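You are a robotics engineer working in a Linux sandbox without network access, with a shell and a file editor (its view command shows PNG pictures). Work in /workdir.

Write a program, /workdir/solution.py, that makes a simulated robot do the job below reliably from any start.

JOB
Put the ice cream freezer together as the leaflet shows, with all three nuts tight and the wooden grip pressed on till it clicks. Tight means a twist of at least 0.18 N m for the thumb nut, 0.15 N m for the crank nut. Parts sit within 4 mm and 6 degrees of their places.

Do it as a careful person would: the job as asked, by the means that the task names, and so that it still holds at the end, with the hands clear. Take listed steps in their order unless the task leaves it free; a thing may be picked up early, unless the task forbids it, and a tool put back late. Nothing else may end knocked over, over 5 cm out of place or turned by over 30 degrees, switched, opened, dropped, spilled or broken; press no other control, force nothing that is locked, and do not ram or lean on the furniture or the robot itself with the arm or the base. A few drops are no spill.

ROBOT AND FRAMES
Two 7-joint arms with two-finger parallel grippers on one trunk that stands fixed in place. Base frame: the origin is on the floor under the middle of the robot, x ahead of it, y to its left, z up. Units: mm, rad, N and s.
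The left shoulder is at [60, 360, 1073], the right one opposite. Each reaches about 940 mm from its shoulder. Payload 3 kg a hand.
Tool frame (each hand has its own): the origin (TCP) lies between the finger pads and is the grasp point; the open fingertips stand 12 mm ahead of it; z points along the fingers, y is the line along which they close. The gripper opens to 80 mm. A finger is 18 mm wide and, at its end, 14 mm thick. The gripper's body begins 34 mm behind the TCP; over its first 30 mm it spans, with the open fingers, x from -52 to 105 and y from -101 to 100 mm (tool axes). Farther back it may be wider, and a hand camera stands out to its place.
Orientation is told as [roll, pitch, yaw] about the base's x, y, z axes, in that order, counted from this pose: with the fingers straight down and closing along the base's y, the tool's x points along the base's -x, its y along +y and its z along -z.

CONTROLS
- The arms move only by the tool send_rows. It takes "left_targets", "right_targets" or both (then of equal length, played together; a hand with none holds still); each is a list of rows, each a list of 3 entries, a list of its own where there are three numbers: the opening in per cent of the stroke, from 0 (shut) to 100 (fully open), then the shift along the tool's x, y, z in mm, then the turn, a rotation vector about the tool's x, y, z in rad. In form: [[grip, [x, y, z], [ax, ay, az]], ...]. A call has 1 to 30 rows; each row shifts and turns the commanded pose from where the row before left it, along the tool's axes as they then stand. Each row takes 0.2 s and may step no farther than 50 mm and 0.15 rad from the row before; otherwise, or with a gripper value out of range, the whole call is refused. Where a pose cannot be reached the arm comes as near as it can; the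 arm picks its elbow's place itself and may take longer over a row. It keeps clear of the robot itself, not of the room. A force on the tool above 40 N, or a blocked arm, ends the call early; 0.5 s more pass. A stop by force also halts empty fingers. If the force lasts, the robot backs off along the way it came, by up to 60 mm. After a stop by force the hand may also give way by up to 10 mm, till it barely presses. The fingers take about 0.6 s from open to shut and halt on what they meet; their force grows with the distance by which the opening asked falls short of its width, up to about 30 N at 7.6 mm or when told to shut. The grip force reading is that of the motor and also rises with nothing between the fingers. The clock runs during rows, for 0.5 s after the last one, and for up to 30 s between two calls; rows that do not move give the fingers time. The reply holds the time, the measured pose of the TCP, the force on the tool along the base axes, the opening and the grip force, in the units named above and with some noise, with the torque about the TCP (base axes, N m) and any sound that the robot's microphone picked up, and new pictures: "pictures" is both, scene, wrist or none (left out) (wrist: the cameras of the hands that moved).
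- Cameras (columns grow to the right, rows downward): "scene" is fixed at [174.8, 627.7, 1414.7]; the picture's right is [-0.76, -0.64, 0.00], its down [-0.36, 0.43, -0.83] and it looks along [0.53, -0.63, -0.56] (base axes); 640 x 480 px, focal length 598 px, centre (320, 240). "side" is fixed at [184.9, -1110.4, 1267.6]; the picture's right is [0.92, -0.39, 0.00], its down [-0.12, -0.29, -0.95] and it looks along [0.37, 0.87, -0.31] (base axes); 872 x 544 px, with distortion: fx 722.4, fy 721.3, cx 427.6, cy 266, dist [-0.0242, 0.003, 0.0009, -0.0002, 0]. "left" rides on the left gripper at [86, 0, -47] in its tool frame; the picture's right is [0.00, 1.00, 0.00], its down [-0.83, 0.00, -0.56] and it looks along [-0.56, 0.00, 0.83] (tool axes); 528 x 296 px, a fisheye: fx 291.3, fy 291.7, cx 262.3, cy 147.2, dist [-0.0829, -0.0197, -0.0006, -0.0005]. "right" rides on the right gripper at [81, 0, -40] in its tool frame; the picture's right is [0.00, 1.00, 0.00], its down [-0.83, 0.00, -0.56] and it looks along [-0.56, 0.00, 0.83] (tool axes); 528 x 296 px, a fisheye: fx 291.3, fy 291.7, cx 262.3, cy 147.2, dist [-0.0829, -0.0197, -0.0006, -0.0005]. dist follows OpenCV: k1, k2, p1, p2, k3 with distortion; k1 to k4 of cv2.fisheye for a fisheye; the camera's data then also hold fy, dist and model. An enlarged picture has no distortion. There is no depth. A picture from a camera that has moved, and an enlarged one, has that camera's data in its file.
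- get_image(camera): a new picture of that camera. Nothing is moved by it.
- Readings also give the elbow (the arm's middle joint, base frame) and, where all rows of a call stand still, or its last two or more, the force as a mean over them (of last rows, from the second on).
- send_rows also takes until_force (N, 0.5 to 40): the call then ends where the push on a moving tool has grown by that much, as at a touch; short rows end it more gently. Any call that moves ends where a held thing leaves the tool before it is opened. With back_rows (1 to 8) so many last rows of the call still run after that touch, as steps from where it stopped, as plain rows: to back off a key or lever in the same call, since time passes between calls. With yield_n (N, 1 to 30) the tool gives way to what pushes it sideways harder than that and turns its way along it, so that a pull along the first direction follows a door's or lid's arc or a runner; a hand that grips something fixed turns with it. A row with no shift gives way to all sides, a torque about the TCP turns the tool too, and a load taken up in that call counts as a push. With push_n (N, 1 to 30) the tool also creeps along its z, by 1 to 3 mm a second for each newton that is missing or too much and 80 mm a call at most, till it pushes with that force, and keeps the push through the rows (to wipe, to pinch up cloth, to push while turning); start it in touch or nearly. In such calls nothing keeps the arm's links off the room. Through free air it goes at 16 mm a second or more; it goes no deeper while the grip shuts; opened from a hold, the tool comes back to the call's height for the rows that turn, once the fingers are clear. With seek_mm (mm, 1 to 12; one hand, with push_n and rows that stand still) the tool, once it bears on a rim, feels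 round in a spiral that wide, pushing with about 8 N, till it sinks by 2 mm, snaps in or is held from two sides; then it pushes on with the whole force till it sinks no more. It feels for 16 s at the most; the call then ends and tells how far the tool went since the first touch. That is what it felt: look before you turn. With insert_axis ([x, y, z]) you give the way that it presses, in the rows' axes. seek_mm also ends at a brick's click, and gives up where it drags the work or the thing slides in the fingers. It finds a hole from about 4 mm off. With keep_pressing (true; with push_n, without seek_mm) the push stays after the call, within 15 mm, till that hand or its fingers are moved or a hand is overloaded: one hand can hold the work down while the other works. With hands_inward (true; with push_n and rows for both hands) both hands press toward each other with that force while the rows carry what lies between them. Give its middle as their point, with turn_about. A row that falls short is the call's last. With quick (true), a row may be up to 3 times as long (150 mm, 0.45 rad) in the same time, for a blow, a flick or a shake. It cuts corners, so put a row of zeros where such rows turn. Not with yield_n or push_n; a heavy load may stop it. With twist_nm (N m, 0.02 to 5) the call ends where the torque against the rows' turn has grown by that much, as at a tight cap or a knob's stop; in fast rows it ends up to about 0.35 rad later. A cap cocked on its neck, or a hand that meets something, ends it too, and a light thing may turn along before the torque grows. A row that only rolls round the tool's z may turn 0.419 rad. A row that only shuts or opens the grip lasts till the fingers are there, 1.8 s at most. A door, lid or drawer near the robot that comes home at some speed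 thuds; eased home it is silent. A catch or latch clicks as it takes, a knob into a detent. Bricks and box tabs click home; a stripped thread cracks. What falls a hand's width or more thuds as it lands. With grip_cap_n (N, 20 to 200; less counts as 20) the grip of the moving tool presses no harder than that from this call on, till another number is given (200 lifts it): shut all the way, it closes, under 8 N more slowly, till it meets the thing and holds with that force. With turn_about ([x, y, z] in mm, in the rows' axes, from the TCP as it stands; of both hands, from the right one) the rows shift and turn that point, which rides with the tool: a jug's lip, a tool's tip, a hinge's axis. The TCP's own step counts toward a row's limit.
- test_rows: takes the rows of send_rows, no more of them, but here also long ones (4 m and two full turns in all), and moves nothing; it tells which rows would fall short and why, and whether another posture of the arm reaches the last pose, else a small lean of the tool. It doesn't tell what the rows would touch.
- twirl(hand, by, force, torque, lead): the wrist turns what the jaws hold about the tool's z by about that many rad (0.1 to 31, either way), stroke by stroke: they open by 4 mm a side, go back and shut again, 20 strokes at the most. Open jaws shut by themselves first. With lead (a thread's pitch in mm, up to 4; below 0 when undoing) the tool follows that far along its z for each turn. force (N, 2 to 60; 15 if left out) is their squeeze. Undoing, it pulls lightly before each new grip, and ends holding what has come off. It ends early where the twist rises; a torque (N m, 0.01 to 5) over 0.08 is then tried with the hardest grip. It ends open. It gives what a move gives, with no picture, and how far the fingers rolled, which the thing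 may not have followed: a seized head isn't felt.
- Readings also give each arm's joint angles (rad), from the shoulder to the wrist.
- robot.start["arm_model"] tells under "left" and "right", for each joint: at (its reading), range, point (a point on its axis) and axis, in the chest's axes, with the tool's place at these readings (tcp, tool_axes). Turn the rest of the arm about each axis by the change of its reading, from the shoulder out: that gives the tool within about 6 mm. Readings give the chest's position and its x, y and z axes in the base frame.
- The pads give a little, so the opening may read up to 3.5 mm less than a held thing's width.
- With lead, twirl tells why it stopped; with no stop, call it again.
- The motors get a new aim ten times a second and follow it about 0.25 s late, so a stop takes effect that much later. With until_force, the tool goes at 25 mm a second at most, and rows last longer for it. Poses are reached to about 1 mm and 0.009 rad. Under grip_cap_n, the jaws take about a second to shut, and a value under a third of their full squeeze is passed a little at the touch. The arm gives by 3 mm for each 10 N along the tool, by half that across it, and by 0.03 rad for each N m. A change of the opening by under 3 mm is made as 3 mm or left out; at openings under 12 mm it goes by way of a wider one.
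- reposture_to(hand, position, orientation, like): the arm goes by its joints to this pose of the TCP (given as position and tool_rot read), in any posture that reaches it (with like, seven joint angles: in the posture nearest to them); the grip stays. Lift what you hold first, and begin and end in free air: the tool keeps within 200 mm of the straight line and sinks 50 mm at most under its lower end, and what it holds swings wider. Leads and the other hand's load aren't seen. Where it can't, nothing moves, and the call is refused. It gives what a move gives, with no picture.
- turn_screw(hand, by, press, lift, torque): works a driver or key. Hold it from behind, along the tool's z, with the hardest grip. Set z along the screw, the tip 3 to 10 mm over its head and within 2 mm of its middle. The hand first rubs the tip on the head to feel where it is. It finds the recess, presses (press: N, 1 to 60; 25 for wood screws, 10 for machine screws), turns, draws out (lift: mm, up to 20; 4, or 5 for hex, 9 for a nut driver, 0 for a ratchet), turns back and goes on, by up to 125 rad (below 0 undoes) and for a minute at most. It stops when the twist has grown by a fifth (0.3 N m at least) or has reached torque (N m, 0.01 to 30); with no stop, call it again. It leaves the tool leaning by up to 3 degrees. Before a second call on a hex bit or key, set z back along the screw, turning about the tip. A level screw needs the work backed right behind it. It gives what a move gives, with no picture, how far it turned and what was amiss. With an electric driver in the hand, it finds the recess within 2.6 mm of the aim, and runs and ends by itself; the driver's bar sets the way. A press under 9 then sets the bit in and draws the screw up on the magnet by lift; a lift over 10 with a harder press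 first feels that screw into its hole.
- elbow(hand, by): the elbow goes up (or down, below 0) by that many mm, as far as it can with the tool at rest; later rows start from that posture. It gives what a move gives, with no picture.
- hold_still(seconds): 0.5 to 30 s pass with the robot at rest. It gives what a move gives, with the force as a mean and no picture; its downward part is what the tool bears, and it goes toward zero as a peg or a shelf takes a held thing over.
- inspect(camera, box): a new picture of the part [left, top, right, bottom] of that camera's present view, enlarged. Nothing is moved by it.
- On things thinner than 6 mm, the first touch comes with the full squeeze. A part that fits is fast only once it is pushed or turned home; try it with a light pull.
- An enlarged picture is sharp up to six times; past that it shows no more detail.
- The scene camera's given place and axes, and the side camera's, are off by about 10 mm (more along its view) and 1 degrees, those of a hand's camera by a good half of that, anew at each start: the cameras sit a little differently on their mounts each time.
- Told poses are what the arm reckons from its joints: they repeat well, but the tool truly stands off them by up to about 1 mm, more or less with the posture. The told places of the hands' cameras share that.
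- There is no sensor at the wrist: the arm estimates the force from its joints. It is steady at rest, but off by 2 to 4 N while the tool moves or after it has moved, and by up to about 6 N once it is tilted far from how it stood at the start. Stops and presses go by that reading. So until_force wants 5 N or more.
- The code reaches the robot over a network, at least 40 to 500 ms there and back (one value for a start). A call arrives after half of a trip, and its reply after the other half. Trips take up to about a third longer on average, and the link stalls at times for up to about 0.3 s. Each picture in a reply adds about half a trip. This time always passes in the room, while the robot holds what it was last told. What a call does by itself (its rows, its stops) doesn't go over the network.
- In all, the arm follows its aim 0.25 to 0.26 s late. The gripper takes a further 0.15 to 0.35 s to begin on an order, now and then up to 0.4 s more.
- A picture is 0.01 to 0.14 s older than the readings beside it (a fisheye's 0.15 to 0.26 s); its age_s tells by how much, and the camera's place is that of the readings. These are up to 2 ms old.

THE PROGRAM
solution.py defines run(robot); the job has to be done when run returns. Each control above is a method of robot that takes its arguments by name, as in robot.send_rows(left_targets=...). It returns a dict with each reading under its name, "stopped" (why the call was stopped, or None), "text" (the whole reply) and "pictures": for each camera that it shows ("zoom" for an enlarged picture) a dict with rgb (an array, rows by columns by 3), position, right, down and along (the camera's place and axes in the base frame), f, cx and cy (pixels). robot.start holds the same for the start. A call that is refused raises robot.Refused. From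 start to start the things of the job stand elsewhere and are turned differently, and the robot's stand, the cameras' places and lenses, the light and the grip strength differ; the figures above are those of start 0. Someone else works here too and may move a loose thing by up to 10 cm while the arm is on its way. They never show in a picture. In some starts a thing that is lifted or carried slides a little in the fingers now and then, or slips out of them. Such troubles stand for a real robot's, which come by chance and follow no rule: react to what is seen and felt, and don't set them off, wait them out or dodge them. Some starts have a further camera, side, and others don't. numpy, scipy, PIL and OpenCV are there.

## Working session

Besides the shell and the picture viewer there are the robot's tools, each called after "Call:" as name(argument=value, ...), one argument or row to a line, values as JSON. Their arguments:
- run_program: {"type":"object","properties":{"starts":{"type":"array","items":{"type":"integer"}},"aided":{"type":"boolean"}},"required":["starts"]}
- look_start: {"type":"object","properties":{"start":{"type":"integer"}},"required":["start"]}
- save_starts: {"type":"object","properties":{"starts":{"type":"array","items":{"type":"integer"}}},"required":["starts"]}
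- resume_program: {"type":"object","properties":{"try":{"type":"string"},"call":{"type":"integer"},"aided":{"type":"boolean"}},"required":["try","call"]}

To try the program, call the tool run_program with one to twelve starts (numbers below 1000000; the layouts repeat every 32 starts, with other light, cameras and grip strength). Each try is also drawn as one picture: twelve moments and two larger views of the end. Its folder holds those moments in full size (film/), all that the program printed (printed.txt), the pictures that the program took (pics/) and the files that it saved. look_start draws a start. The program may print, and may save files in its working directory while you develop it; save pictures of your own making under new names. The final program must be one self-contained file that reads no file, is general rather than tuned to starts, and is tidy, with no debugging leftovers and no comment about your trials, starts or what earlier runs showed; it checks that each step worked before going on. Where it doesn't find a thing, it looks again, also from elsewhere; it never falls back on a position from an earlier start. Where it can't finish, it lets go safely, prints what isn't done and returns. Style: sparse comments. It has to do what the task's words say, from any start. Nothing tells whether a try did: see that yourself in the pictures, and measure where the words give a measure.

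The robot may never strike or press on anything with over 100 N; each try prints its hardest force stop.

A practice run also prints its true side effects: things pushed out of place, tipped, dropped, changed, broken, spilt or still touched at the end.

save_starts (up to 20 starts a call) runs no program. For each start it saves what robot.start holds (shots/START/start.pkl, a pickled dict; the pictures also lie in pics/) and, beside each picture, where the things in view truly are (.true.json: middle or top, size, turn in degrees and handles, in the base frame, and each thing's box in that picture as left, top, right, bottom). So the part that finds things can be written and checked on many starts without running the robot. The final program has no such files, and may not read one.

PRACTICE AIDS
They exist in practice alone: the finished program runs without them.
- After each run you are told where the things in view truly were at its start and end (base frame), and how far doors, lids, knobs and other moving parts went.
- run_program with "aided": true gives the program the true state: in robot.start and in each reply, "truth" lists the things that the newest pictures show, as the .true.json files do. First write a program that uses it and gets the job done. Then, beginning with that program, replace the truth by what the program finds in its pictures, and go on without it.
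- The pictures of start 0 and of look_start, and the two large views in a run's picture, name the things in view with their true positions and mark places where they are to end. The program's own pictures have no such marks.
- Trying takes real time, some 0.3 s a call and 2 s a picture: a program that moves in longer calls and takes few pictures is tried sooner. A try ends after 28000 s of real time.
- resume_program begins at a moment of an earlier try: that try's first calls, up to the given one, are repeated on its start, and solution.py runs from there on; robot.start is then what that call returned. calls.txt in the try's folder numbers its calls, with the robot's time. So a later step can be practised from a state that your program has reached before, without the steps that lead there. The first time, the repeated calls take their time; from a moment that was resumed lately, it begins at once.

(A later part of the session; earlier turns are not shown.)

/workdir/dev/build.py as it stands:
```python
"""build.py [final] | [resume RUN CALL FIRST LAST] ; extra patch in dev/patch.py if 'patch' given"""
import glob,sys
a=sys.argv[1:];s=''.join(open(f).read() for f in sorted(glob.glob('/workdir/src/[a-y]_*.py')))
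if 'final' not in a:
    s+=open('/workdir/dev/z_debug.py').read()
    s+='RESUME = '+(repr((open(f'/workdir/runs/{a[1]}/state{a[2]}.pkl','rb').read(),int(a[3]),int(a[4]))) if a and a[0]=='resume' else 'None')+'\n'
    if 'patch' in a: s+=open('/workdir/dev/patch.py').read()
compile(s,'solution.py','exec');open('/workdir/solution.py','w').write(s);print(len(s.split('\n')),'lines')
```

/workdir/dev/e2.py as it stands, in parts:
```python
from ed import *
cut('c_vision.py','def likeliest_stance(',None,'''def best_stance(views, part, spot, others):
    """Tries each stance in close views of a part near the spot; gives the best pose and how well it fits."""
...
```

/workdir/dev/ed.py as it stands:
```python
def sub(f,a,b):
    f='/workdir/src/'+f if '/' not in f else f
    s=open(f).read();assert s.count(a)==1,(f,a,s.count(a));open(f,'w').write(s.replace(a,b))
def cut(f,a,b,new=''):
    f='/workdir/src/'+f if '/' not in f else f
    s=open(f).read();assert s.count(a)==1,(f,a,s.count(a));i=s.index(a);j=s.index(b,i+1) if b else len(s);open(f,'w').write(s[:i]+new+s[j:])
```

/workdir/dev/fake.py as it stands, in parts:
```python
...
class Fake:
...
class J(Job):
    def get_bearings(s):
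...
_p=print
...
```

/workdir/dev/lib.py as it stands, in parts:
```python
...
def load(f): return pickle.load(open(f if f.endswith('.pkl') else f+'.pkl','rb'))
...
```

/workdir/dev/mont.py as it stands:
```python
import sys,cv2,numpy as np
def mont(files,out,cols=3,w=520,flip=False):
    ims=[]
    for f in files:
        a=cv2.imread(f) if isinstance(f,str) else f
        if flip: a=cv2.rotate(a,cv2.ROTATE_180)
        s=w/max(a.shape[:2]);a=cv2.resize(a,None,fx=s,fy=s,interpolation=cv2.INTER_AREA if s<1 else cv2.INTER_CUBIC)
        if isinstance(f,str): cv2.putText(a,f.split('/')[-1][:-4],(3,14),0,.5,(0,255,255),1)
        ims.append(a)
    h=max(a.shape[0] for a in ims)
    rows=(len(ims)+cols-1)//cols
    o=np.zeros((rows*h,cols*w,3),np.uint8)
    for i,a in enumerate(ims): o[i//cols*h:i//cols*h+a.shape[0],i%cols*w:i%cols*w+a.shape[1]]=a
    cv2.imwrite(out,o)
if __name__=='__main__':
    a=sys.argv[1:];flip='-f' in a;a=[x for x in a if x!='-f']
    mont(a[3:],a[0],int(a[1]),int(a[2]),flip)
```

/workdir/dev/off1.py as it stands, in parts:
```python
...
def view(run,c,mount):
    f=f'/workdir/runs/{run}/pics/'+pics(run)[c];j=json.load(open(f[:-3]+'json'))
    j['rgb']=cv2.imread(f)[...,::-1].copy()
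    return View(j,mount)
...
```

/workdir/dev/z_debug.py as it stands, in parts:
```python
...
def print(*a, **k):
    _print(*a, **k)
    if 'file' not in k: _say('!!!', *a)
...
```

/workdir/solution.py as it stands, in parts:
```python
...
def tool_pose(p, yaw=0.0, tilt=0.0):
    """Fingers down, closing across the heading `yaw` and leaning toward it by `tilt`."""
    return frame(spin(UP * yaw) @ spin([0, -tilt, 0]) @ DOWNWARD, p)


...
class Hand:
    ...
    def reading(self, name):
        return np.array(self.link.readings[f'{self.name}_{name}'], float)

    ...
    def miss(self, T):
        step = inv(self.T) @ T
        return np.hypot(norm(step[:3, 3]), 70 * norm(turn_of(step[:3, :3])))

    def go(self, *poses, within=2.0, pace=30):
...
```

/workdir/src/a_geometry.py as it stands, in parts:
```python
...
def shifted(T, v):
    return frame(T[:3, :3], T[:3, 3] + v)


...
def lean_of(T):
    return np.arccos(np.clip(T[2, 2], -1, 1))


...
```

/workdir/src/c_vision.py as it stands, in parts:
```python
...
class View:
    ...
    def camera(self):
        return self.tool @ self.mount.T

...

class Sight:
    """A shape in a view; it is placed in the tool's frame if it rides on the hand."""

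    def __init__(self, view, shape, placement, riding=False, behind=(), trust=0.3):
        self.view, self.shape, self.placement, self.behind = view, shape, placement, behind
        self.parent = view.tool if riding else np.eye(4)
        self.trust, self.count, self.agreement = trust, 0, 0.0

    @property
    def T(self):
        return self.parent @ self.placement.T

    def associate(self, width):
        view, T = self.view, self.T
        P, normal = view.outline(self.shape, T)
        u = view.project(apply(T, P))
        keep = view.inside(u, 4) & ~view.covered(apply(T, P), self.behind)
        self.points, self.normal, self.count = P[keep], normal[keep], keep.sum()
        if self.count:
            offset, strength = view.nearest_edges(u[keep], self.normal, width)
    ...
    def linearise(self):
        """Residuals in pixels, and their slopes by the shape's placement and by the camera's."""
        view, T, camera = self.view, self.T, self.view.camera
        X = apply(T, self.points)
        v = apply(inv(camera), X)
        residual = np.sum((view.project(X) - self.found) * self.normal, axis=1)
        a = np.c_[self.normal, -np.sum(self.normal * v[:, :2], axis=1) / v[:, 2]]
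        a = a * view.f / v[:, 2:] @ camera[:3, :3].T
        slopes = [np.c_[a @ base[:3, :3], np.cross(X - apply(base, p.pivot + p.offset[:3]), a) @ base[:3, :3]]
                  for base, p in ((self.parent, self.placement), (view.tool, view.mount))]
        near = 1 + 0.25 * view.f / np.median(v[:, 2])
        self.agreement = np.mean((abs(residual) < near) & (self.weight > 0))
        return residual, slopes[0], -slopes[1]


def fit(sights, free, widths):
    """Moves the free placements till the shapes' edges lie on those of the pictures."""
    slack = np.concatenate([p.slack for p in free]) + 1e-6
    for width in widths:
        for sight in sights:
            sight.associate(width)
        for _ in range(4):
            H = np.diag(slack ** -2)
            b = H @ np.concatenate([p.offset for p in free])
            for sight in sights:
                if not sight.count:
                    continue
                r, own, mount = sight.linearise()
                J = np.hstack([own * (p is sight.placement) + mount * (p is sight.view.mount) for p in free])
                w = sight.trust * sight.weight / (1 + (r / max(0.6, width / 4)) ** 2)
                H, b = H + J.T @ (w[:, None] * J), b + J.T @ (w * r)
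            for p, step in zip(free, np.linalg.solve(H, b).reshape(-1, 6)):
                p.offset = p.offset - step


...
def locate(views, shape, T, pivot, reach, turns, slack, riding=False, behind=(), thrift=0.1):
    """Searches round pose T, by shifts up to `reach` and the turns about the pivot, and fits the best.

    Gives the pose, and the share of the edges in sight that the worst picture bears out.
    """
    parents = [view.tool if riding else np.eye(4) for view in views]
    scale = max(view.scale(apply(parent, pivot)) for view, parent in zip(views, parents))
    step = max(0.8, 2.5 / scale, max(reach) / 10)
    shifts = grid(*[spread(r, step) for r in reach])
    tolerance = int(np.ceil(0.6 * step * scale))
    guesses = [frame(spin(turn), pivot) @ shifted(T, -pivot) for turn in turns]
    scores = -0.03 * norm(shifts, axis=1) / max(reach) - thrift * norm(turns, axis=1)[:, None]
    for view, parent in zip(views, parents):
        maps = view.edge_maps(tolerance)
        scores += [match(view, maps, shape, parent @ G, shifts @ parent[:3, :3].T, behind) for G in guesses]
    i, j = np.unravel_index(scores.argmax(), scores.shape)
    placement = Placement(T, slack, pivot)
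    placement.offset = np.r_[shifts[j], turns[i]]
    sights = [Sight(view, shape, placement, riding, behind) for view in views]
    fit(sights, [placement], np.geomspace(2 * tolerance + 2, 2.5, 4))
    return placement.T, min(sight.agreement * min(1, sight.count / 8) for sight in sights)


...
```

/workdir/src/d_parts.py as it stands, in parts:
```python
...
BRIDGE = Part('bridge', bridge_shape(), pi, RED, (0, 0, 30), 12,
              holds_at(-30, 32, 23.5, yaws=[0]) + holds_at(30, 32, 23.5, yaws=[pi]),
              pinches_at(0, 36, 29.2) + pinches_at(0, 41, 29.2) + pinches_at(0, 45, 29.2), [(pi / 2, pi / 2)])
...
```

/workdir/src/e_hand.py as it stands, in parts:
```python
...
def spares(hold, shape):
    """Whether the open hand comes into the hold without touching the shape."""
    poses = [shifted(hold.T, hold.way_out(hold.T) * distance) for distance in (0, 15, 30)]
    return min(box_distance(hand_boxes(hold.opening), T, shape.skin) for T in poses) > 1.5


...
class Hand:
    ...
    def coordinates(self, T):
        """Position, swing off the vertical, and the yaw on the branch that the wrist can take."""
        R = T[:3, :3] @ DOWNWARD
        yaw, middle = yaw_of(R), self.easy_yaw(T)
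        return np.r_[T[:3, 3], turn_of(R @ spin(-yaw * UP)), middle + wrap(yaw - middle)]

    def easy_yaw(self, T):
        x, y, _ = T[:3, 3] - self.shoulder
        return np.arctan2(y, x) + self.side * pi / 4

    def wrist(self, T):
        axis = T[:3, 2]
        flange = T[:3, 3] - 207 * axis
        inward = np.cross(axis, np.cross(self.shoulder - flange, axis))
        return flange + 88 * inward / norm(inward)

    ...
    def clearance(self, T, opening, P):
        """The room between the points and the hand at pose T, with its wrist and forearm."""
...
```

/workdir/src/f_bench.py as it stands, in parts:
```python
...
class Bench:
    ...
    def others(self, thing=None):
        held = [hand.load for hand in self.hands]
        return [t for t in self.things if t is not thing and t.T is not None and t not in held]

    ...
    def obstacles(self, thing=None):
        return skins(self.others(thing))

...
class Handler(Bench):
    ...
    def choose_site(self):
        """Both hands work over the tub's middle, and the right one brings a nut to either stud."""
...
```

```bash
cd /workdir/dev; cat lib.py | head -40; python3 - <<'E'
import json,glob
for k in range(32):
    t={}
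    for f in glob.glob(f'/workdir/shots/{k}/pics/*.true.json'):
        for x in json.load(open(f))['things']: t[(x['name'],round(x['centre'][0]),round(x['centre'][1]))]=x
    print(k,' '.join(f"{x['name'].split()[-1][:4]}({x['centre'][0]:.0f},{x['centre'][1]:.0f}"+(f",{x['yaw']:.0f})" if any(n in x['name'] for n in('bridge','tub','arm')) else ')') for x in sorted(t.values(),key=lambda x:x['name']) if 'leaflet' not in x['name']))
E
```

```text
import sys,pickle,glob,cv2,numpy as np,time
sys.path.insert(0,'/workdir/dev')
from mont import mont
for _f in sorted(glob.glob('/workdir/src/[a-y]_*.py')): exec(compile(open(_f).read(),_f,'exec'))
np.set_printoptions(precision=2,suppress=True,linewidth=180)
def load(f): return pickle.load(open(f if f.endswith('.pkl') else f+'.pkl','rb'))
def rot(rpy): return Rotation.from_euler('xyz',rpy).as_matrix()@DOWNWARD
def mount_of(start,n):
    return Placement(inv(frame(rot(start[n+'_tool_rot']),start[n+'_position']))@camera_frame(start['pictures'][n]),[12,6,10,.015,.015,.015])
def draw(view,items,scale=1.5):
    im=cv2.resize(view.rgb[...,::-1].copy(),None,fx=scale,fy=scale,interpolation=cv2.INTER_CUBIC)
    for k,(sh,T) in enumerate(items):
        P,_=view.outline(sh,T);P=apply(T,P);P=P[~view.covered(P)]
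        for q in view.project(P):
            if abs(q).max()<3000: cv2.circle(im,tuple(np.round(((q+.5)*scale-.5)*16).astype(int)),16,[(0,255,0),(255,255,0),(255,0,255)][k%3],-1,cv2.LINE_AA,4)
    return im
0 brid(799,-265,-90) lid(793,349) arm(748,-231,-89) nut(610,-341) can(790,232) dash(628,168) tub(783,31,-91) nut(616,-165) nut(580,-217) grip(682,-305)
1 brid(818,-289,-82) lid(822,373) arm(720,-238,-78) nut(615,-288) can(821,234) dash(709,221) tub(797,20,-96) nut(597,-130) nut(662,-159) grip(749,-322)
2 brid(850,-297,-108) lid(727,412) arm(690,-200,-76) nut(629,-194) can(807,243) dash(641,251) tub(768,4,-84) nut(619,-65) nut(616,-121) grip(615,-296)
3 brid(856,-276,-79) lid(807,396) arm(770,-254,-115) nut(650,-223) can(842,259) dash(631,144) tub(816,35,-95) nut(640,-146) nut(575,-121) grip(643,-290)
4 brid(857,-296,-116) lid(720,369) arm(698,-224,-106) nut(614,-324) can(886,270) dash(683,218) tub(744,31,-85) nut(674,-126) nut(616,-171) grip(737,-317)
5 brid(849,-250,-97) lid(842,410) arm(715,-189,-106) nut(574,-271) can(857,270) dash(614,174) tub(781,19,-101) nut(605,-177) nut(676,-302) grip(630,-356)
6 brid(839,-300,-90) lid(721,396) arm(686,-244,-75) nut(623,-332) can(802,240) dash(648,167) tub(803,5,-83) nut(587,-72) nut(602,-201) grip(763,-390)
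7 brid(846,-260,-97) lid(790,360) arm(724,-248,-106) nut(652,-314) can(825,201) dash(678,262) tub(787,-1,-88) nut(718,-160) nut(616,-181) grip(657,-364)
8 brid(944,-265,-53) lid(818,403) arm(694,-192,-116) nut(701,-290) can(851,235) dash(618,235) tub(787,17,-102) nut(581,-85) nut(577,-206) grip(635,-283)
9 brid(811,-283,-79) lid(824,398) arm(735,-201,-95) nut(606,-217) can(879,221) dash(671,233) tub(779,18,-95) nut(635,-65) nut(660,-151) grip(690,-312)
10 brid(870,-277,-89) lid(663,339) arm(778,-224,-73) nut(673,-319) can(856,269) dash(713,217) tub(762,16,-78) nut(718,-210) nut(638,-244) grip(610,-353)
11 brid(843,-250,-86) lid(673,346) arm(712,-219,-84) nut(622,-286) can(860,269) dash(642,105) tub(825,23,-72) nut(578,-165) nut(653,-224) grip(776,-380)
12 brid(826,-255,-85) lid(834,336) arm(755,-200,-76) nut(591,-267) can(829,202) dash(637,181) tub(824,10,-101) nut(617,-101) nut(639,-229) grip(735,-312)
13 brid(870,-286,-73) lid(818,351) arm(728,-197,-78) nut(697,-285) can(782,227) dash(626,199) tub(771,14,-97) nut(598,-79) nut(617,-247) grip(780,-363)
14 brid(947,-247,-59) lid(665,336) arm(786,-261,-75) nut(715,-169) can(839,220) dash(647,210) tub(783,9,-89) nut(660,-164) nut(584,-127) grip(638,-325)
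15 brid(918,-258,-55) lid(620,371) arm(711,-216,-100) nut(652,-357) can(845,242) dash(607,152) tub(772,28,-79) nut(580,-62) nut(577,-165) grip(803,-365)
16 brid(817,-264,-74) lid(715,389) arm(691,-247,-100) nut(620,-319) can(858,278) dash(652,148) tub(816,3,-93) nut(653,-42) nut(592,-164) grip(720,-341)
17 brid(837,-277,-77) lid(643,349) arm(698,-183,-98) nut(643,-335) can(878,265) dash(702,230) tub(758,33,-96) nut(752,-238) nut(640,-197) grip(742,-309)
18 brid(829,-284,-76) lid(839,395) arm(699,-200,-78) nut(650,-355) can(816,241) dash(683,265) tub(793,20,-108) nut(582,-69) nut(637,-249) grip(721,-376)
19 brid(940,-268,-64) lid(677,373) arm(723,-246,-103) nut(616,-326) can(844,277) dash(697,254) tub(757,21,-102) nut(677,-146) nut(653,-203) grip(596,-260)
20 brid(893,-242,-122) lid(630,386) arm(731,-179,-64) nut(622,-273) can(930,228) dash(770,290) tub(773,28,-93) nut(626,-114) nut(623,-199) grip(830,-384)
21 brid(827,-290,-90) lid(730,383) arm(753,-242,-58) nut(601,-175) can(843,211) dash(667,208) tub(762,-1,-93) nut(612,-51) nut(676,-267) grip(679,-213)
22 brid(836,-232,-114) lid(634,356) arm(707,-227,-54) nut(607,-323) can(818,244) dash(690,229) tub(767,28,-78) nut(578,-95) nut(623,-232) grip(741,-371)
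23 brid(885,-252,-97) lid(748,404) arm(713,-223,-49) nut(658,-346) can(791,226) dash(637,241) tub(752,29,-86) nut(749,-128) nut(622,-193) grip(805,-390)
24 brid(919,-201,-89) lid(826,367) arm(804,-199,-107) nut(637,-188) can(796,239) dash(652,234) tub(745,18,-73) nut(717,-169) nut(729,-246) grip(662,-288)
25 brid(828,-236,-98) lid(814,376) arm(681,-242,-89) nut(586,-279) can(833,251) dash(676,216) tub(820,35,-93) nut(683,-115) nut(759,-190) grip(734,-386)
26 brid(882,-296,-83) lid(735,356) arm(727,-231,-93) nut(631,-270) can(906,235) dash(734,222) tub(784,29,-89) nut(592,-58) nut(632,-157) grip(789,-268)
27 brid(926,-240,-92) lid(846,379) arm(808,-165,-88) nut(710,-220) can(831,244) dash(647,115) tub(797,35,-89) nut(700,-166) nut(647,-104) grip(626,-359)
28 brid(874,-232,-85) lid(670,363) arm(774,-209,-49) nut(674,-306) can(904,155) dash(807,279) tub(740,36,-86) nut(607,-32) nut(602,-143) grip(675,-235)
29 brid(844,-284,-109) lid(698,358) arm(704,-194,-82) nut(609,-193) can(853,279) dash(633,217) tub(831,17,-92) nut(591,-41) nut(610,-142) grip(740,-361)
30 brid(836,-304,-76) lid(806,417) arm(692,-200,-85) nut(667,-326) can(883,269) dash(678,270) tub(737,16,-100) nut(611,-177) nut(604,-124) grip(753,-376)
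31 brid(823,-267,-72) lid(779,349) arm(714,-230,-83) nut(601,-298) can(848,234) dash(677,227) tub(766,25,-84) nut(609,-73) nut(601,-208) grip(704,-323)
```

Call:
look_start(
  start=14,
)

```text
clock: 0.0
left_position: [573.0, 132.0, 1083.8]
left_tool_rot: [0.0, 0.0, 0.0]
left_contact_force: [0.0, 0.0, 0.0]
left_moment: [0.0, 0.0, 0.0]
left_opening: 80.0
left_grip_force: 0.0
left_joint angles: [0.321, 0.031, 0.098, 1.995, -0.003, 1.115, 0.421]
left_elbow: [145.1, 322.9, 1386.1]
right_position: [561.7, -266.2, 1037.1]
right_tool_rot: [0.0, 0.0, 0.0]
right_contact_force: [0.0, 0.0, 0.0]
right_moment: [0.0, 0.0, 0.0]
right_opening: 80.0
right_grip_force: 0.0
right_joint angles: [0.094, -0.073, 0.089, 2.246, 0.009, 0.967, 0.178]
right_elbow: [118.0, -347.0, 1393.9]
chest position: [-0.0, 0.1, 1072.9]
chest axes: [[1.0, 0.0, 0.0], [0.0, 1.0, 0.0], [0.0, 0.0, 1.0]]
pictures: runs/034_start14/pics/000_scene.png, runs/034_start14/pics/000_right.png, runs/034_start14/pics/000_left.png, runs/034_start14/pics/000_side.png
```

View /workdir/runs/034_start14/pics/000_side.png

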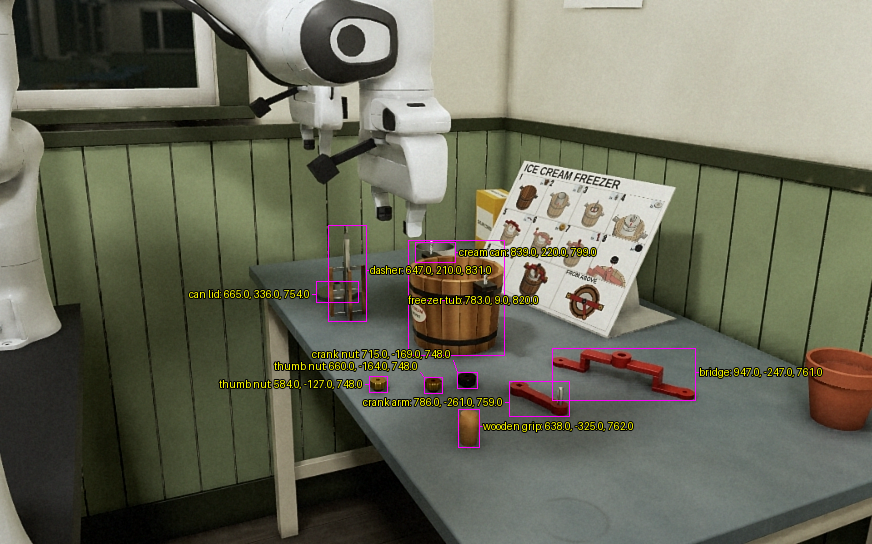

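```bash
cd /workdir/dev; timeout 500 python3 fake.py 14 15 1; timeout 200 python3 fake.py 8 9 1; grep -n "bridge" ../runs/030_start19/log.txt | head -20; grep -n "bridge" ../runs/030_start40/log.txt | head
```

```text
14 61s rows 2657 carry 220 l:tub; r:crank arm up12 d7; r:crank arm up12 d0; r:crank arm up12 d0; r:crank arm up12 d0; !While mounting the bridge: the bridge cannot be moved.; r:crank arm up12 d0; r:crank arm up12 d0; r:crank arm up12 d0; r:crank arm up12 d0; !While mounting the bridge: the bridge cannot be moved.; r:crank arm up12 d0; r:crank arm up12 d0; r:crank arm up12 d0; r:crank arm up12 d0; !While mounting the bridge: the bridge cannot be moved.; r:crank arm up12 d0; r:crank arm up12 d0; r:crank arm up12 d0; r:crank arm up12 d0; !While mounting the bridge: the bridge cannot be moved.; r:crank arm up12 d0; r:crank arm up12 d0; r:crank arm up12 d0; r:crank arm up12 d0; !While mounting the bridge: the bridge cannot be moved.; r:crank arm up12 d0; r:crank arm up12 d0; r:crank arm up12 d0; r:crank arm up12 d0; !While mounting the bridge: the bridge cannot be moved.; !Not done: mounting the bridge, mounting the thumb nut, tightening the thumb nut, mounting the thumb nut, tight 
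8 30s rows 3075 carry 385 r:bridge(45) up12 d158 lean0 tilt45; r:crank arm up72 d215; r:thumb nut up12 d112; l:tub 
3:69 c29 search bridge [941.0 -269.4 740.0 y-64.0 l0.0] 0.87
15:111 c33 take right bridge [940.9 -269.3 740.0 y-63.8 l0.0] tool [936.7 -270.1 789.2 y-168.8 l45.0]
16:133 c37   fit1 bridge agree 0.94 shift [-0.89  0.99  0.98] turn [0.06 0.02 0.08]
17:137 c40   fit2 bridge agree 0.94 shift [ 0.1  -0.07 -0.16] turn [ 0.06  0.05 -0.  ]
89:593 c254 ===== mounting the bridge 20:58:24 131
90:605 c258 take right bridge [790.4 -301.2 740.0 y-124.0 l0.0] tool [773.7 -326.0 772.0 y56.0 l0.0]
91:614 c261   fit29 bridge agree 0.97 shift [-0.91  0.53  0.37] turn [ 0.03 -0.03  0.01]
92:618 c264   fit30 bridge agree 0.94 shift [-0.05  0.09  0.16] turn [-0.   -0.02 -0.02]
95:643 c282   fit31 bridge (held) agree 0.90 shift [ 0.08 -0.03 -0.17] turn [ 0.32 -0.47  0.32]
102:670 c298   fit34 bridge agree 0.87 shift [-0.06 -0.02  0.41] turn [ 0.02 -0.01  0.33]
3:60 c29 search bridge [943.6 -264.8 740.0 y-52.7 l0.0] 0.9
15:101 c33 take right bridge [943.4 -264.8 739.9 y-52.7 l0.0] tool [939.2 -264.2 789.2 y172.3 l45.0]
16:120 c37   fit1 bridge agree 0.95 shift [-0.29  0.91  0.04] turn [-0.02  0.02  0.05]
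17:123 c40   fit2 bridge agree 0.94 shift [ 0.27  0.16 -0.26] turn [-0.06  0.   -0.03]
82:452 c230 ===== mounting the bridge 20:56:41 120
83:463 c234 take right bridge [789.6 -300.4 740.0 y-82.9 l0.0] tool [793.3 -330.2 772.0 y97.1 l0.0]
84:473 c237   fit25 bridge agree 0.98 shift [ 0.69  0.88 -0.04] turn [0.02 0.01 0.06]
85:476 c240   fit26 bridge agree 0.91 shift [-0.07 -0.1   0.01] turn [ 0.04  0.01 -0.01]
88:492 c255   fit27 bridge (held) agree 0.90 shift [ 1.06  0.05 -0.12] turn [-0.11 -0.57 -0.02]
95:514 c271   fit30 bridge agree 0.90 shift [0.14 1.23 0.28] turn [-0.02  0.   -0.09]
```

```bash
cd /workdir/dev; cat > t14.py <<'E'
import sys; sys.argv=['x']
src=open('/workdir/dev/fake.py').read().split("if __name__")[0]; exec(src)
R=Fake(14); R.k=14; R.rng=random.Random(1); R.log=[]; R.pending={}; R.mounting=R.inserting=False; R.target=None; R.looks=0; R.step=''; R.drop=None
j=R.job=J(R); j.get_bearings(); j.site=j.choose_site()
b=j.bridge; h=j.right
for name,holds in(('holds',BRIDGE.holds),('pinches',BRIDGE.pinches)):
    L=[]
    for o in holds:
        T=b.T@o.T; tilt=pi-lean_of(T)
        if tilt<1.5 and abs(T[2,1])<.2:
            st=norm(h.wrist(T)-h.shoulder); tw=h.coordinates(T)[6]-h.easy_yaw(T)
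            L.append((st,np.degrees(tilt),tw,spares(o,BRIDGE.shape),h.clearance(T,o.opening,j.obstacles(b)),o.T[:3,3].round(),np.degrees(h.coordinates(T)[6])))
    for l in sorted(L,key=lambda l:l[0])[:6]: _p(name,l)
    for l in sorted([l for l in L if l[3] and l[4]>3 and abs(l[2])<2.55],key=lambda l:l[0])[:6]: _p(name,'OK',l)
E
python3 t14.py
```

```text
holds (np.float64(772.4155260283925), np.float64(31.51267873219527), np.float64(-1.9728658586187673), np.True_, np.float64(-49.40616536861462), array([-30.,   0.,  32.]), np.float64(-59.00000000000001))
holds (np.float64(781.7269472970755), np.float64(17.188733853924713), np.float64(-1.9728658586187673), np.True_, np.float64(-17.973284318206375), array([-30.,   0.,  32.]), np.float64(-59.00000000000001))
holds (np.float64(790.7155316799638), np.float64(31.51267873219527), np.float64(1.230140033482387), np.True_, np.float64(-21.990347260957634), array([30., -0., 32.]), np.float64(120.99999999999999))
holds (np.float64(800.0326355539911), np.float64(0.0), np.float64(-1.9728658586187673), np.True_, np.float64(30.0), array([-30.,   0.,  32.]), np.float64(-59.00000000000001))
holds (np.float64(802.4737050473715), np.float64(17.188733853924713), np.float64(1.230140033482387), np.True_, np.float64(24.025011914132037), array([30., -0., 32.]), np.float64(120.99999999999999))
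holds (np.float64(824.0203903291249), np.float64(0.0), np.float64(1.230140033482387), np.True_, np.float64(30.0), array([30., -0., 32.]), np.float64(120.99999999999999))
holds OK (np.float64(800.0326355539911), np.float64(0.0), np.float64(-1.9728658586187673), np.True_, np.float64(30.0), array([-30.,   0.,  32.]), np.float64(-59.00000000000001))
holds OK (np.float64(802.4737050473715), np.float64(17.188733853924713), np.float64(1.230140033482387), np.True_, np.float64(24.025011914132037), array([30., -0., 32.]), np.float64(120.99999999999999))
holds OK (np.float64(824.0203903291249), np.float64(0.0), np.float64(1.230140033482387), np.True_, np.float64(30.0), array([30., -0., 32.]), np.float64(120.99999999999999))
holds OK (np.float64(825.0200364244529), np.float64(17.188733853924713), np.float64(-1.9728658586187673), np.True_, np.float64(30.0), array([-30.,   0.,  32.]), np.float64(-59.00000000000001))
holds OK (np.float64(849.5494520790295), np.float64(31.51267873219527), np.float64(-1.9728658586187673), np.True_, np.float64(30.0), array([-30.,   0.,  32.]), np.float64(-59.00000000000001))
holds OK (np.float64(852.3446735461197), np.float64(17.188733853924713), np.float64(1.230140033482387), np.True_, np.float64(30.0), array([30., -0., 32.]), np.float64(120.99999999999999))
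pinches (np.float64(708.9039164236417), np.float64(67.5), np.float64(-0.3684376319762066), np.True_, 0.0, array([-0., -6., 47.]), np.float64(30.999999999999986))
pinches (np.float64(708.9039164236417), np.float64(67.5), np.float64(2.7731550216135865), np.True_, np.float64(-2.0688967739682127), array([-0., -6., 47.]), np.float64(210.99999999999997))
pinches (np.float64(708.9074170524564), np.float64(59.999999999999986), np.float64(1.9831281445341986), np.True_, np.float64(-4.961522850649445), array([-4., -4., 48.]), np.float64(165.99999999999997))
pinches (np.float64(708.9074170524565), np.float64(59.999999999999986), np.float64(-1.158464509055594), np.True_, 0.0, array([-4., -4., 48.]), np.float64(-13.999999999999995))
pinches (np.float64(708.9110786916527), np.float64(74.99999999999997), np.float64(-0.3683226882127135), np.True_, 0.0, array([-0., -6., 47.]), np.float64(30.999999999999986))
pinches (np.float64(708.9110786916527), np.float64(74.99999999999997), np.float64(2.7732699653770796), np.True_, 0.0, array([-0., -6., 47.]), np.float64(210.99999999999997))
pinches OK (np.float64(708.9846456097041), np.float64(52.49999999999999), np.float64(2.509658735108953), np.True_, np.float64(12.866257378938826), array([-1., -5., 49.]), np.float64(195.99999999999997))
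pinches OK (np.float64(709.0940490413152), np.float64(52.49999999999999), np.float64(2.2464625737839334), np.True_, np.float64(8.030555380270052), array([-2., -4., 49.]), np.float64(181.0))
pinches OK (np.float64(710.1572512470084), np.float64(45.0), np.float64(2.2465262524339487), np.True_, np.float64(24.62399859704119), array([-2., -4., 49.]), np.float64(180.99999999999994))
pinches OK (np.float64(710.3932414979388), np.float64(45.0), np.float64(2.5095698514026674), np.True_, np.float64(28.161833468309254), array([-1., -4., 49.]), np.float64(196.0))
pinches OK (np.float64(713.5111517674502), np.float64(45.0), np.float64(1.9835185371498483), np.True_, np.float64(30.0), array([-3., -3., 49.]), np.float64(165.99999999999997))
pinches OK (np.float64(714.557882108315), np.float64(45.0), np.float64(1.9835185371498483), np.True_, np.float64(27.28833012041595), array([-3., -3., 45.]), np.float64(165.99999999999997))
```

```bash
cd /workdir/dev; python3 build.py final; cat >> ../solution.py <<'E'

def run(robot):
    j=Job(robot); h=j.right
    for yaw,tilt in ((pi,-0.785),):
        h.go(tool_pose((800,-330,1000),yaw,tilt),within=8)
        for x in np.r_[900,940,np.arange(965,1000,4)]:
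            T=tool_pose((x,-330,880),yaw,tilt)
            try: h.go(T,within=1.0)
            except Trouble as t: print(t)
            print(x, round(norm(h.wrist(T)-h.shoulder),1), round(norm(h.wrist(h.T)-h.shoulder),1), round(h.miss(T),2), h.reading('joint angles').round(2), h.reading('contact_force'), h.link.readings['clock'])
        h.go(tool_pose((800,-330,1000),yaw,tilt),within=8)
    print(robot.start['arm_model']['right'])
E
```

```text
1608 lines
```

Call:
run_program(
  starts=[14],
)

```text
start 14: the program ran to its end; ended at 39 s after 31 calls; force stops 0; side effects: none; picture: runs/035_start14/film.png
truly, at the start (base frame, mm): freezer tub middle [783.0, 9.0, 820.0], turned -89.0 degrees; cream can middle [839.0, 220.0, 799.0], turned -87.0 degrees; dasher middle [647.0, 210.0, 831.0], turned -99.0 degrees; can lid middle [665.0, 336.0, 754.0], turned -105.0 degrees; bridge middle [947.0, -247.0, 761.0], turned -59.0 degrees; crank arm middle [786.0, -261.0, 759.0], turned -75.0 degrees; thumb nut middle [660.0, -164.0, 748.0], turned 39.0 degrees; thumb nut middle [584.0, -127.0, 748.0], turned -11.0 degrees; crank nut middle [715.0, -169.0, 748.0], turned -38.0 degrees; wooden grip middle [638.0, -325.0, 762.0], turned -28.0 degrees
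truly, at the end (base frame, mm): freezer tub middle [783.0, 9.0, 820.0], turned -89.0 degrees; cream can middle [839.0, 220.0, 799.0], turned -87.0 degrees; dasher middle [647.0, 210.0, 831.0], turned -99.0 degrees; can lid middle [665.0, 336.0, 754.0], turned -105.0 degrees; bridge middle [947.0, -247.0, 761.0], turned -59.0 degrees; crank arm middle [786.0, -261.0, 759.0], turned -75.0 degrees; thumb nut middle [660.0, -164.0, 748.0], turned 39.0 degrees; thumb nut middle [584.0, -127.0, 748.0], turned -11.0 degrees; crank nut middle [715.0, -169.0, 748.0], turned -38.0 degrees; wooden grip middle [638.0, -325.0, 762.0], turned -28.0 degrees; clay flowerpot middle [1145.0, -480.0, 784.0], turned 0.0 degrees
900 641.3 641.3 0.81 [-0.08  0.98  0.07  1.36 -0.66  0.03 -2.54] [-0.5  0.8 -1. ] 12.0
940 680.7 680.4 0.8 [-0.13  1.14  0.21  1.09 -0.62  0.17 -2.69] [-0.2  0.9 -1.1] 13.2
965 705.4 705.6 0.97 [-0.12  1.29  0.27  0.82 -0.58  0.29 -2.79] [ 0.9  0.3 -0.4] 14.9
969 709.3 709.8 0.96 [-0.12  1.32  0.31  0.76 -0.56  0.33 -2.84] [-0.1  0.2 -0.4] 15.8
973 713.3 713.8 0.82 [-0.1   1.37  0.3   0.68 -0.56  0.35 -2.85] [ 0.1  0.4 -1.1] 17.5
977 717.2 717.6 0.55 [-0.08  1.43  0.32  0.56 -0.52  0.4  -2.91] [ 0.1  0.6 -1.9] 18.4
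981 721.2 719.0 2.33 [ 0.02  1.5   0.05  0.41 -0.11  0.45 -3.06] [ 0.7  0.8 -0.8] 22.4
the right hand falls short of its aim
985 725.1 718.9 6.25 [ 0.02  1.5   0.04  0.41 -0.11  0.45 -3.06] [ 0.5  1.  -0.9] 25.9
the right hand falls short of its aim
989 729.1 719.1 10.02 [ 0.03  1.48  0.    0.45 -0.06  0.43 -3.06] [ 0.8  0.9 -1.2] 29.4
the right hand falls short of its aim
993 733.1 719.1 14.02 [ 0.03  1.48  0.    0.44 -0.06  0.44 -3.06] [ 0.7  1.1 -1.5] 32.8
the right hand falls short of its aim
997 737.0 719.1 17.99 [ 0.03  1.48  0.    0.44 -0.06  0.44 -3.06] [ 0.6  1.2 -1.6] 36.3
{'at': [0.0939, -0.07278, 0.08971, 2.24659, 0.00803, 0.96761, 0.1789], 'range': [[-2.86234, 2.86234], [-1.72788, 1.72788], [-2.86234, 2.86234], [0.10472, 3.03687], [-2.86234, 2.86234], [-0.57596, 3.12414], [-3.64774, 2.07694]], 'point': [[60.0, -360.0, 0.0], [60.0, -360.0, 0.0], [37.1, -362.2, 315.2], [118.0, -347.1, 321.1], [475.1, -281.8, 171.2], [475.1, -281.8, 171.2], [561.7, -266.2, 64.2]], 'axis': [[0.0, 0.0, 1.0], [-0.0938, 0.9956, 0.0], [-0.0724, -0.0068, 0.9974], [-0.1825, 0.9832, -0.0065], [0.8103, 0.1466, -0.5673], [-0.178, 0.984, 0.0], [-0.0001, 0.0, -1.0]], 'slides': [False, False, False, False, False, False, False], 'tcp': [561.7, -266.2, -35.8], 'tool_axes': [[-1.0, -0.0001, 0.0001], [-0.0001, 1.0, 0.0], [-0.0001, 0.0, -1.0]]}
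```

```bash
cd /workdir/runs; for d in 029_* 030_*; do echo "== $d"; grep -E " search " $d/log.txt | awk 'NR>10' | grep -v "search tub" | cut -c1-90 | head -12; done 2>/dev/null | head -150
```

```text
== 029_start0
== 029_start1
== 029_start10
== 029_start12
== 029_start14
== 029_start15
== 029_start16
== 029_start17
== 029_start18
== 029_start3
== 029_start4
== 029_start9
== 030_start19
328 c126 search can [864.8 272.3 739.9 y-0.0 l0.0] 0.88
== 030_start21
138 c54 search thumb nut [608.6 -251.9 740.0 y-0.0 l0.0] 1.0
401 c226 search bridge [823.9 -290.3 740.0 y87.6 l0.0] 1.0
478 c256 search bridge [826.2 -292.8 740.0 y86.8 l0.0] 1.0
555 c284 search bridge [834.9 -305.4 740.0 y-91.4 l0.0] 1.0
== 030_start27
195 c80 search bridge LOST 0.99
211 c84 search bridge [904.6 -239.0 755.0 y89.2 l90.0] 1.0
545 c267 search dasher [622.2 209.4 740.0 y-22.3 l0.0] 0.92
744 c354 search lid [843.5 380.5 740.0 y-0.0 l0.0] 0.91
814 c396 search lid [842.1 380.8 740.0 y-0.0 l0.0] 0.92
886 c439 search lid [841.6 380.2 740.0 y-0.0 l0.0] 0.93
953 c477 search lid [841.8 380.4 740.0 y-0.0 l0.0] 0.94
1022 c516 search lid [841.8 380.0 740.0 y-0.0 l0.0] 0.95
== 030_start32
== 030_start33
426 c195 search lid [745.9 106.1 740.0 y0.0 l0.0] 0.98
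== 030_start35
187 c72 search bridge LOST 0.98
202 c76 search bridge [913.9 -253.5 740.0 y93.2 l0.0] 0.98
== 030_start36
447 c229 search bridge LOST 1.0
462 c233 search bridge [818.3 -227.5 740.0 y75.1 l0.0] 1.0
== 030_start37
178 c73 search thumb nut [1102.3 463.1 752.9 y-66.9 l90.0] 0.94
== 030_start40
224 c89 search thumb nut [541.2 519.2 752.9 y-160.7 l90.0] 1.0
396 c194 search thumb nut [1103.4 439.9 752.9 y-67.0 l90.0] 0.94
== 030_start42
135 c47 search bridge LOST 1.0
150 c51 search bridge [938.2 -322.1 740.0 y91.7 l0.0] 1.0
== 030_start43
167 c70 search bridge LOST 1.0
182 c74 search bridge [880.9 -309.6 740.0 y-83.9 l0.0] 1.0
978 c528 search thumb nut [578.3 -166.1 740.0 y0.0 l0.0] 1.0
1062 c566 search thumb nut [611.6 -495.6 752.9 y110.5 l90.0] 0.96
1133 c596 search thumb nut [618.7 -495.9 740.0 y-0.0 l0.0] 0.93
1163 c606 search thumb nut LOST 0.95
1173 c610 search thumb nut LOST 0.95
1182 c614 search thumb nut [1103.5 437.1 752.9 y89.7 l90.0] 0.65
1208 c630 search thumb nut LOST 0.95
1219 c634 search thumb nut [618.6 -495.0 740.0 y0.0 l0.0] 0.93
== 030_start45
```

```bash
cd /workdir/runs; ls 033_start43 032_start43 | head -30; tail -40 033_start43/printed.txt | cut -c1-220; tail -30 032_start43/printed.txt | cut -c1-220
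```

```text
032_start43:
calls.txt
film
film.png
printed.txt
solution.py

033_start43:
calls.txt
film
film.png
pics
printed.txt
solution.py
start [709.7, -17.7, 1037.4] [0.005, 0.002, -2.967] E [344.9, 294.0, 1219.0] [-0.017, 0.96, 1.026, 1.058, -0.78, 1.478, -2.14] []
[599.8, -92.4, 1018.8] [120.9, -241.1, 1371.0] [-1.438, -0.257, 1.955, 2.243, 1.845, 0.276, -1.766]
36
0 [708.3, -13.4, 1080.0] [0.007, 0.004, -2.941] E [337.1, 287.0, 1229.0] [0.01, 0.925, 1.025, 0.979, -0.75, 1.555, -2.143] []
4 [695.9, 21.2, 1080.6] [0.003, 0.004, -2.719] E [328.9, 330.1, 1255.9] [-0.162, 0.836, 1.086, 1.203, -0.721, 1.485, -1.906] []
8 [674.4, 82.1, 1080.4] [0.0, 0.004, -2.348] E [297.0, 379.2, 1297.0] [-0.401, 0.681, 1.134, 1.482, -0.625, 1.374, -1.578] []
12 [646.3, 158.0, 1080.3] [0.005, -0.002, -1.866] E [238.0, 404.9, 1343.1] [-0.677, 0.454, 1.178, 1.756, -0.445, 1.229, -1.248] []
16 [617.7, 242.3, 1080.4] [0.002, -0.002, -1.351] E [169.8, 384.9, 1380.1] [-1.0, 0.18, 1.265, 1.969, -0.188, 1.122, -1.009] []
20 [588.3, 323.7, 1080.9] [0.004, -0.002, -0.847] E [121.0, 307.0, 1390.0] [-1.166, -0.175, 1.189, 2.114, 0.18, 1.096, -0.911] []
24 [563.3, 392.4, 1081.0] [-0.002, 0.0, -0.41] E [109.1, 280.9, 1386.0] [-1.22, -0.302, 1.082, 2.19, 0.298, 1.117, -0.703] []
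28 [546.8, 441.2, 1081.2] [-0.002, -0.001, -0.115] E [110.0, 271.8, 1384.2] [-1.297, -0.354, 1.047, 2.224, 0.342, 1.126, -0.546] []
32 [539.3, 459.9, 1081.0] [0.003, 0.0, -0.002] E [109.9, 271.0, 1383.1] [-1.318, -0.367, 1.031, 2.236, 0.346, 1.124, -0.475] []
push 930.3 [671.1, 78.3, 908.9] [-0.6, 0.8, 0.1] E [298.1, 309.0, 1291.0] [0.07, 0.6, 0.421, 1.698, -0.298, 0.908, -0.674] []
feel (0.9, 0) 934.2 [671.7, 78.2, 914.0] [-0.8, 0.0, -0.4] E [297.1, 309.9, 1292.0] [0.07, 0.595, 0.421, 1.693, -0.295, 0.918, -0.677] ['stopped in row 3 (left hand): the force on the tool changed by as much as was asked
   push 935.2 [671.7, 78.2, 913.9] [-4.3, 1.9, 8.8] E [297.1, 309.9, 1292.0] [0.07, 0.595, 0.421, 1.695, -0.295, 0.916, -0.677] []
feel (-0.9, 0) 940.9 [670.3, 78.7, 903.0] [0.3, 0.2, -0.1] E [299.1, 309.2, 1289.2] [0.073, 0.607, 0.414, 1.705, -0.3, 0.895, -0.674] ['stopped in row 4 (left hand): the force on the tool changed by as much as was asked;
feel (0, 0.9) 946.9 [671.0, 79.0, 903.1] [-0.2, -0.7, 0.1] E [298.9, 309.9, 1289.1] [0.072, 0.607, 0.415, 1.703, -0.295, 0.892, -0.679] ['stopped in row 4 (left hand): the force on the tool changed by as much as was aske
feel (0, -0.9) 952.3 [671.8, 77.7, 914.9] [0.0, -0.6, -1.7] E [295.9, 309.9, 1292.9] [0.07, 0.593, 0.419, 1.695, -0.284, 0.916, -0.682] ['stopped in row 3 (left hand): the force on the tool changed by as much as was aske
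   push 953.3 [671.9, 77.6, 914.8] [-3.2, 1.3, 7.5] E [295.9, 309.0, 1292.9] [0.072, 0.593, 0.419, 1.695, -0.286, 0.915, -0.681] []
feel (1.4, 0) 960.1 [672.4, 78.8, 914.1] [-0.6, -1.0, -1.4] E [296.0, 310.0, 1293.0] [0.072, 0.595, 0.417, 1.693, -0.284, 0.918, -0.684] ['stopped in row 3 (left hand): the force on the tool changed by as much as was ask
   push 961.1 [672.4, 78.8, 914.0] [-4.4, 1.3, 9.4] E [297.0, 308.9, 1292.0] [0.073, 0.595, 0.415, 1.693, -0.286, 0.915, -0.682] []
feel (0, 1.4) 967.9 [670.8, 79.6, 903.1] [-0.3, -0.4, -0.9] E [299.0, 308.1, 1289.1] [0.08, 0.607, 0.407, 1.698, -0.295, 0.902, -0.675] ['stopped in row 4 (left hand): the force on the tool changed by as much as was aske
above 971.9 [697.4, -20.6, 1000.0] [-0.8, -0.7, -0.6] E [313.0, 263.1, 1255.9] [0.229, 0.744, 0.466, 1.225, -0.328, 1.244, -0.88] []
stroke 0 974.3 [697.6, -20.8, 999.0] [-0.3, -1.1, -0.4] E [326.9, 281.9, 1245.0] [0.093, 0.812, 0.695, 1.215, -0.508, 1.283, -2.403] []
stroke 6 992.0 [697.4, -20.6, 999.0] [0.0, -0.5, -1.0] E [325.8, 282.0, 1245.1] [0.093, 0.808, 0.695, 1.218, -0.51, 1.281, -2.398] []
stroke 12 1010.0 [697.7, -20.3, 999.7] [-0.1, -1.1, 0.1] E [327.0, 283.0, 1244.9] [0.089, 0.813, 0.703, 1.213, -0.515, 1.288, -2.395] []
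stroke 18 1027.3 [697.7, -20.6, 999.4] [-1.1, 0.8, -0.4] E [326.1, 282.9, 1245.9] [0.091, 0.806, 0.695, 1.222, -0.51, 1.278, -2.395] []
done 1041.9 [697.7, -21.1, 998.4] [-0.7, -1.0, -0.4] E [328.9, 284.1, 1243.0] [0.08, 0.822, 0.723, 1.211, -0.534, 1.292, -2.389] []
elbow 1043.2 [697.4, -20.6, 998.6] [-0.4, -1.4, -0.7] E [307.0, 255.0, 1257.8] [0.291, 0.726, 0.368, 1.23, -0.262, 1.229, -2.501] ['left hand out of reach, approached as far as the arm can: row 1']
elbow 1044.1 [697.6, -20.6, 998.5] [-0.4, -1.3, -0.7] E [307.0, 255.0, 1257.8] [0.291, 0.726, 0.368, 1.23, -0.264, 1.23, -2.499] ['left hand out of reach, approached as far as the arm can: row 1']
park 150 1047.1 [647.4, 151.0, 1080.0] [0.4, -0.6, -1.5] E [205.0, 321.9, 1363.0] [0.129, 0.227, 0.234, 1.758, -0.056, 1.161, -1.744] []
park 300 1050.1 [594.0, 299.2, 1079.9] [0.5, -0.8, -0.8] E [131.0, 350.9, 1391.8] [0.021, -0.037, 0.093, 2.087, 0.002, 1.089, -0.977] []
park 400 1052.3 [561.1, 399.9, 1079.9] [0.6, -0.4, -0.9] E [97.0, 363.0, 1396.9] [-0.091, -0.141, 0.009, 2.21, 0.007, 1.072, -0.49] []
park 460 1053.9 [539.7, 460.3, 1080.3] [0.6, -1.2, -0.2] E [86.0, 366.9, 1398.0] [-0.169, -0.175, -0.035, 2.241, -0.009, 1.08, -0.206] []
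elbow 1054.8 [539.9, 460.0, 1080.3] [0.7, -1.2, -0.3] E [86.0, 366.9, 1398.0] [-0.169, -0.173, -0.035, 2.241, -0.009, 1.08, -0.208] ['left hand out of reach, approached as far as the arm can: row 1']
```

```bash
cd /workdir/dev; cp -r ../src ../src_v2; python3 - <<'E'
from ed import *
# --- play between two views
sub('c_vision.py','''class Sight:
    """A shape in a view; it is placed in the tool's frame if it rides on the hand."""

    def __init__(self, view, shape, placement, riding=False, behind=(), trust=0.3):
        self.view, self.shape, self.placement, self.behind = view, shape, placement, behind
        self.parent = view.tool if riding else np.eye(4)
        self.trust, self.count, self.agreement = trust, 0, 0.0

    @property
    def T(self):
        return self.parent @ self.placement.T
''','''class Play:
    """A small shift along one direction, by which a view may differ from the others."""

    def __init__(self, way):
        self.way, self.slack, self.offset = way / (norm(way) + 1e-9), np.array([0.5]), np.zeros(1)


class Sight:
    """A shape in a view; it is placed in the tool's frame if it rides on the hand."""

    def __init__(self, view, shape, placement, riding=False, behind=(), trust=0.3, play=np.zeros(3)):
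        self.view, self.shape, self.placement, self.behind = view, shape, placement, behind
        self.parent, self.play = view.tool if riding else np.eye(4), Play(play)
        self.trust, self.count, self.agreement = trust, 0, 0.0

    @property
    def T(self):
        return shifted(self.parent @ self.placement.T, self.play.way * self.play.offset)
''')
sub('c_vision.py','''"""Residuals in pixels, and their slopes by the shape's placement and by the camera's."""''','''"""Residuals in pixels, and their slopes by each of the unknowns."""''')
sub('c_vision.py','''        return residual, slopes[0], -slopes[1]
''','''        return residual, {self.placement: slopes[0], view.mount: -slopes[1], self.play: a @ self.play.way[:, None]}
''')
sub('c_vision.py','''"""Moves the free placements till the shapes' edges lie on those of the pictures."""''','''"""Changes the free unknowns till the shapes' edges lie on those of the pictures."""''')
sub('c_vision.py','''                r, own, mount = sight.linearise()
                J = np.hstack([own * (p is sight.placement) + mount * (p is sight.view.mount) for p in free])
''','''                r, slopes = sight.linearise()
                J = np.hstack([slopes.get(p, np.zeros((len(r), len(p.slack)))) for p in free])
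''')
sub('c_vision.py','''            for p, step in zip(free, np.linalg.solve(H, b).reshape(-1, 6)):
''','''            for p, step in zip(free, np.split(np.linalg.solve(H, b), np.cumsum([len(p.slack) for p in free]))):
''')
sub('c_vision.py','''    sights = [Sight(view, shape, placement, riding, behind) for view in views]
    fit(sights, [placement], np.geomspace(2 * tolerance + 2, 2.5, 4))
''','''    across = np.cross(views[0].camera[:3, 3] - pivot, views[-1].camera[:3, 3] - pivot) * (not riding)
    sights = [Sight(view, shape, placement, riding, behind, play=across) for view in views]
    fit(sights, [placement] + [sight.play for sight in sights], np.geomspace(2 * tolerance + 2, 2.5, 4))
''')
E
grep -n "" ../runs/030_start45/log.txt | sed -n '/tightening the crank nut/,$p' | cut -c1-170 | head -60; ls ../runs/030_start45/*.pkl
```

```text
163:1080 c552 ===== tightening the crank nut 21:15:37 149
164:1086 c558   fit55 crank arm agree 0.97 shift [ 0.2   0.7  -3.57] turn [ 3.79 -5.07 -0.28]
165:1099 c562   feel free [628.8 -40.6 917.8 y37.5 l48.8] off [-0.08  0.01 -0.54] F [-1.6  0.2 -0.1] o 45.2
166:1111 c569   fit56 crank nut agree 0.90 shift [1.84 1.78 0.34] turn [-0.01  0.02 -0.  ]
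167:1118 c573   feel free [692.9 10.3 951.0 y-96.1 l0.0] off [-0.4  -0.11 -0.46] F [ 1.1 -0.6  1.1] o 37.6
168:1237 c603    STOP stopped in row 15 (left hand): the held thing left the tool; the commanded pose is now the measured one
169:1240 c605 !!! While tightening the crank nut: stopped in row 15 (left hand): the held thing left the tool; the commanded pose is now the measured one.
170:1261 c614 search tub LOST 1.0
171:1271 c618 search tub LOST 0.99
172:1280 c622 search tub LOST 0.54
173:1287 c626 search tub LOST 0.97
174:1298 c630 search tub LOST 0
175:1309 c634 search tub LOST 0.99
176:1309 c634 !!! While tightening the crank nut: the tub is nowhere to be seen.
177:1323 c642 search tub LOST 0
178:1332 c646 search tub [672.0 12.8 740.0 y-93.2 l0.0] 0.96
179:1342 c652   fit57 crank arm agree 0.43 shift [3.99 2.88 1.38] turn [ 2.74 -5.42  0.43]
180:1342 c652 !!! While tightening the crank nut: the crank arm is not where it was expected.
181:1373 c668   fit58 crank arm agree 0.47 shift [ 4.44  3.25 -0.34] turn [ 3.55 -5.84 -1.38]
182:1373 c668 !!! While tightening the crank nut: the crank arm is not where it was expected.
183:1402 c683   fit59 crank arm agree 0.46 shift [ 5.43  4.5  -2.48] turn [ 4.06 -5.97  1.39]
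184:1402 c683 !!! While tightening the crank nut: the crank arm is not where it was expected.
185:1433 c699   fit60 crank arm agree 0.47 shift [ 5.04  4.25 -1.86] turn [ 3.63 -6.29  1.31]
186:1433 c699 !!! While tightening the crank nut: the crank arm is not where it was expected.
187:1433 c699 !!! Not done: tightening the crank nut, mounting the wooden grip, pressing the wooden grip on, setting the crank as shown
188:1447 c704 END
../runs/030_start45/state0.pkl
../runs/030_start45/state116.pkl
../runs/030_start45/state155.pkl
../runs/030_start45/state194.pkl
../runs/030_start45/state236.pkl
../runs/030_start45/state281.pkl
../runs/030_start45/state30.pkl
../runs/030_start45/state322.pkl
../runs/030_start45/state372.pkl
../runs/030_start45/state429.pkl
../runs/030_start45/state473.pkl
../runs/030_start45/state513.pkl
../runs/030_start45/state552.pkl
```

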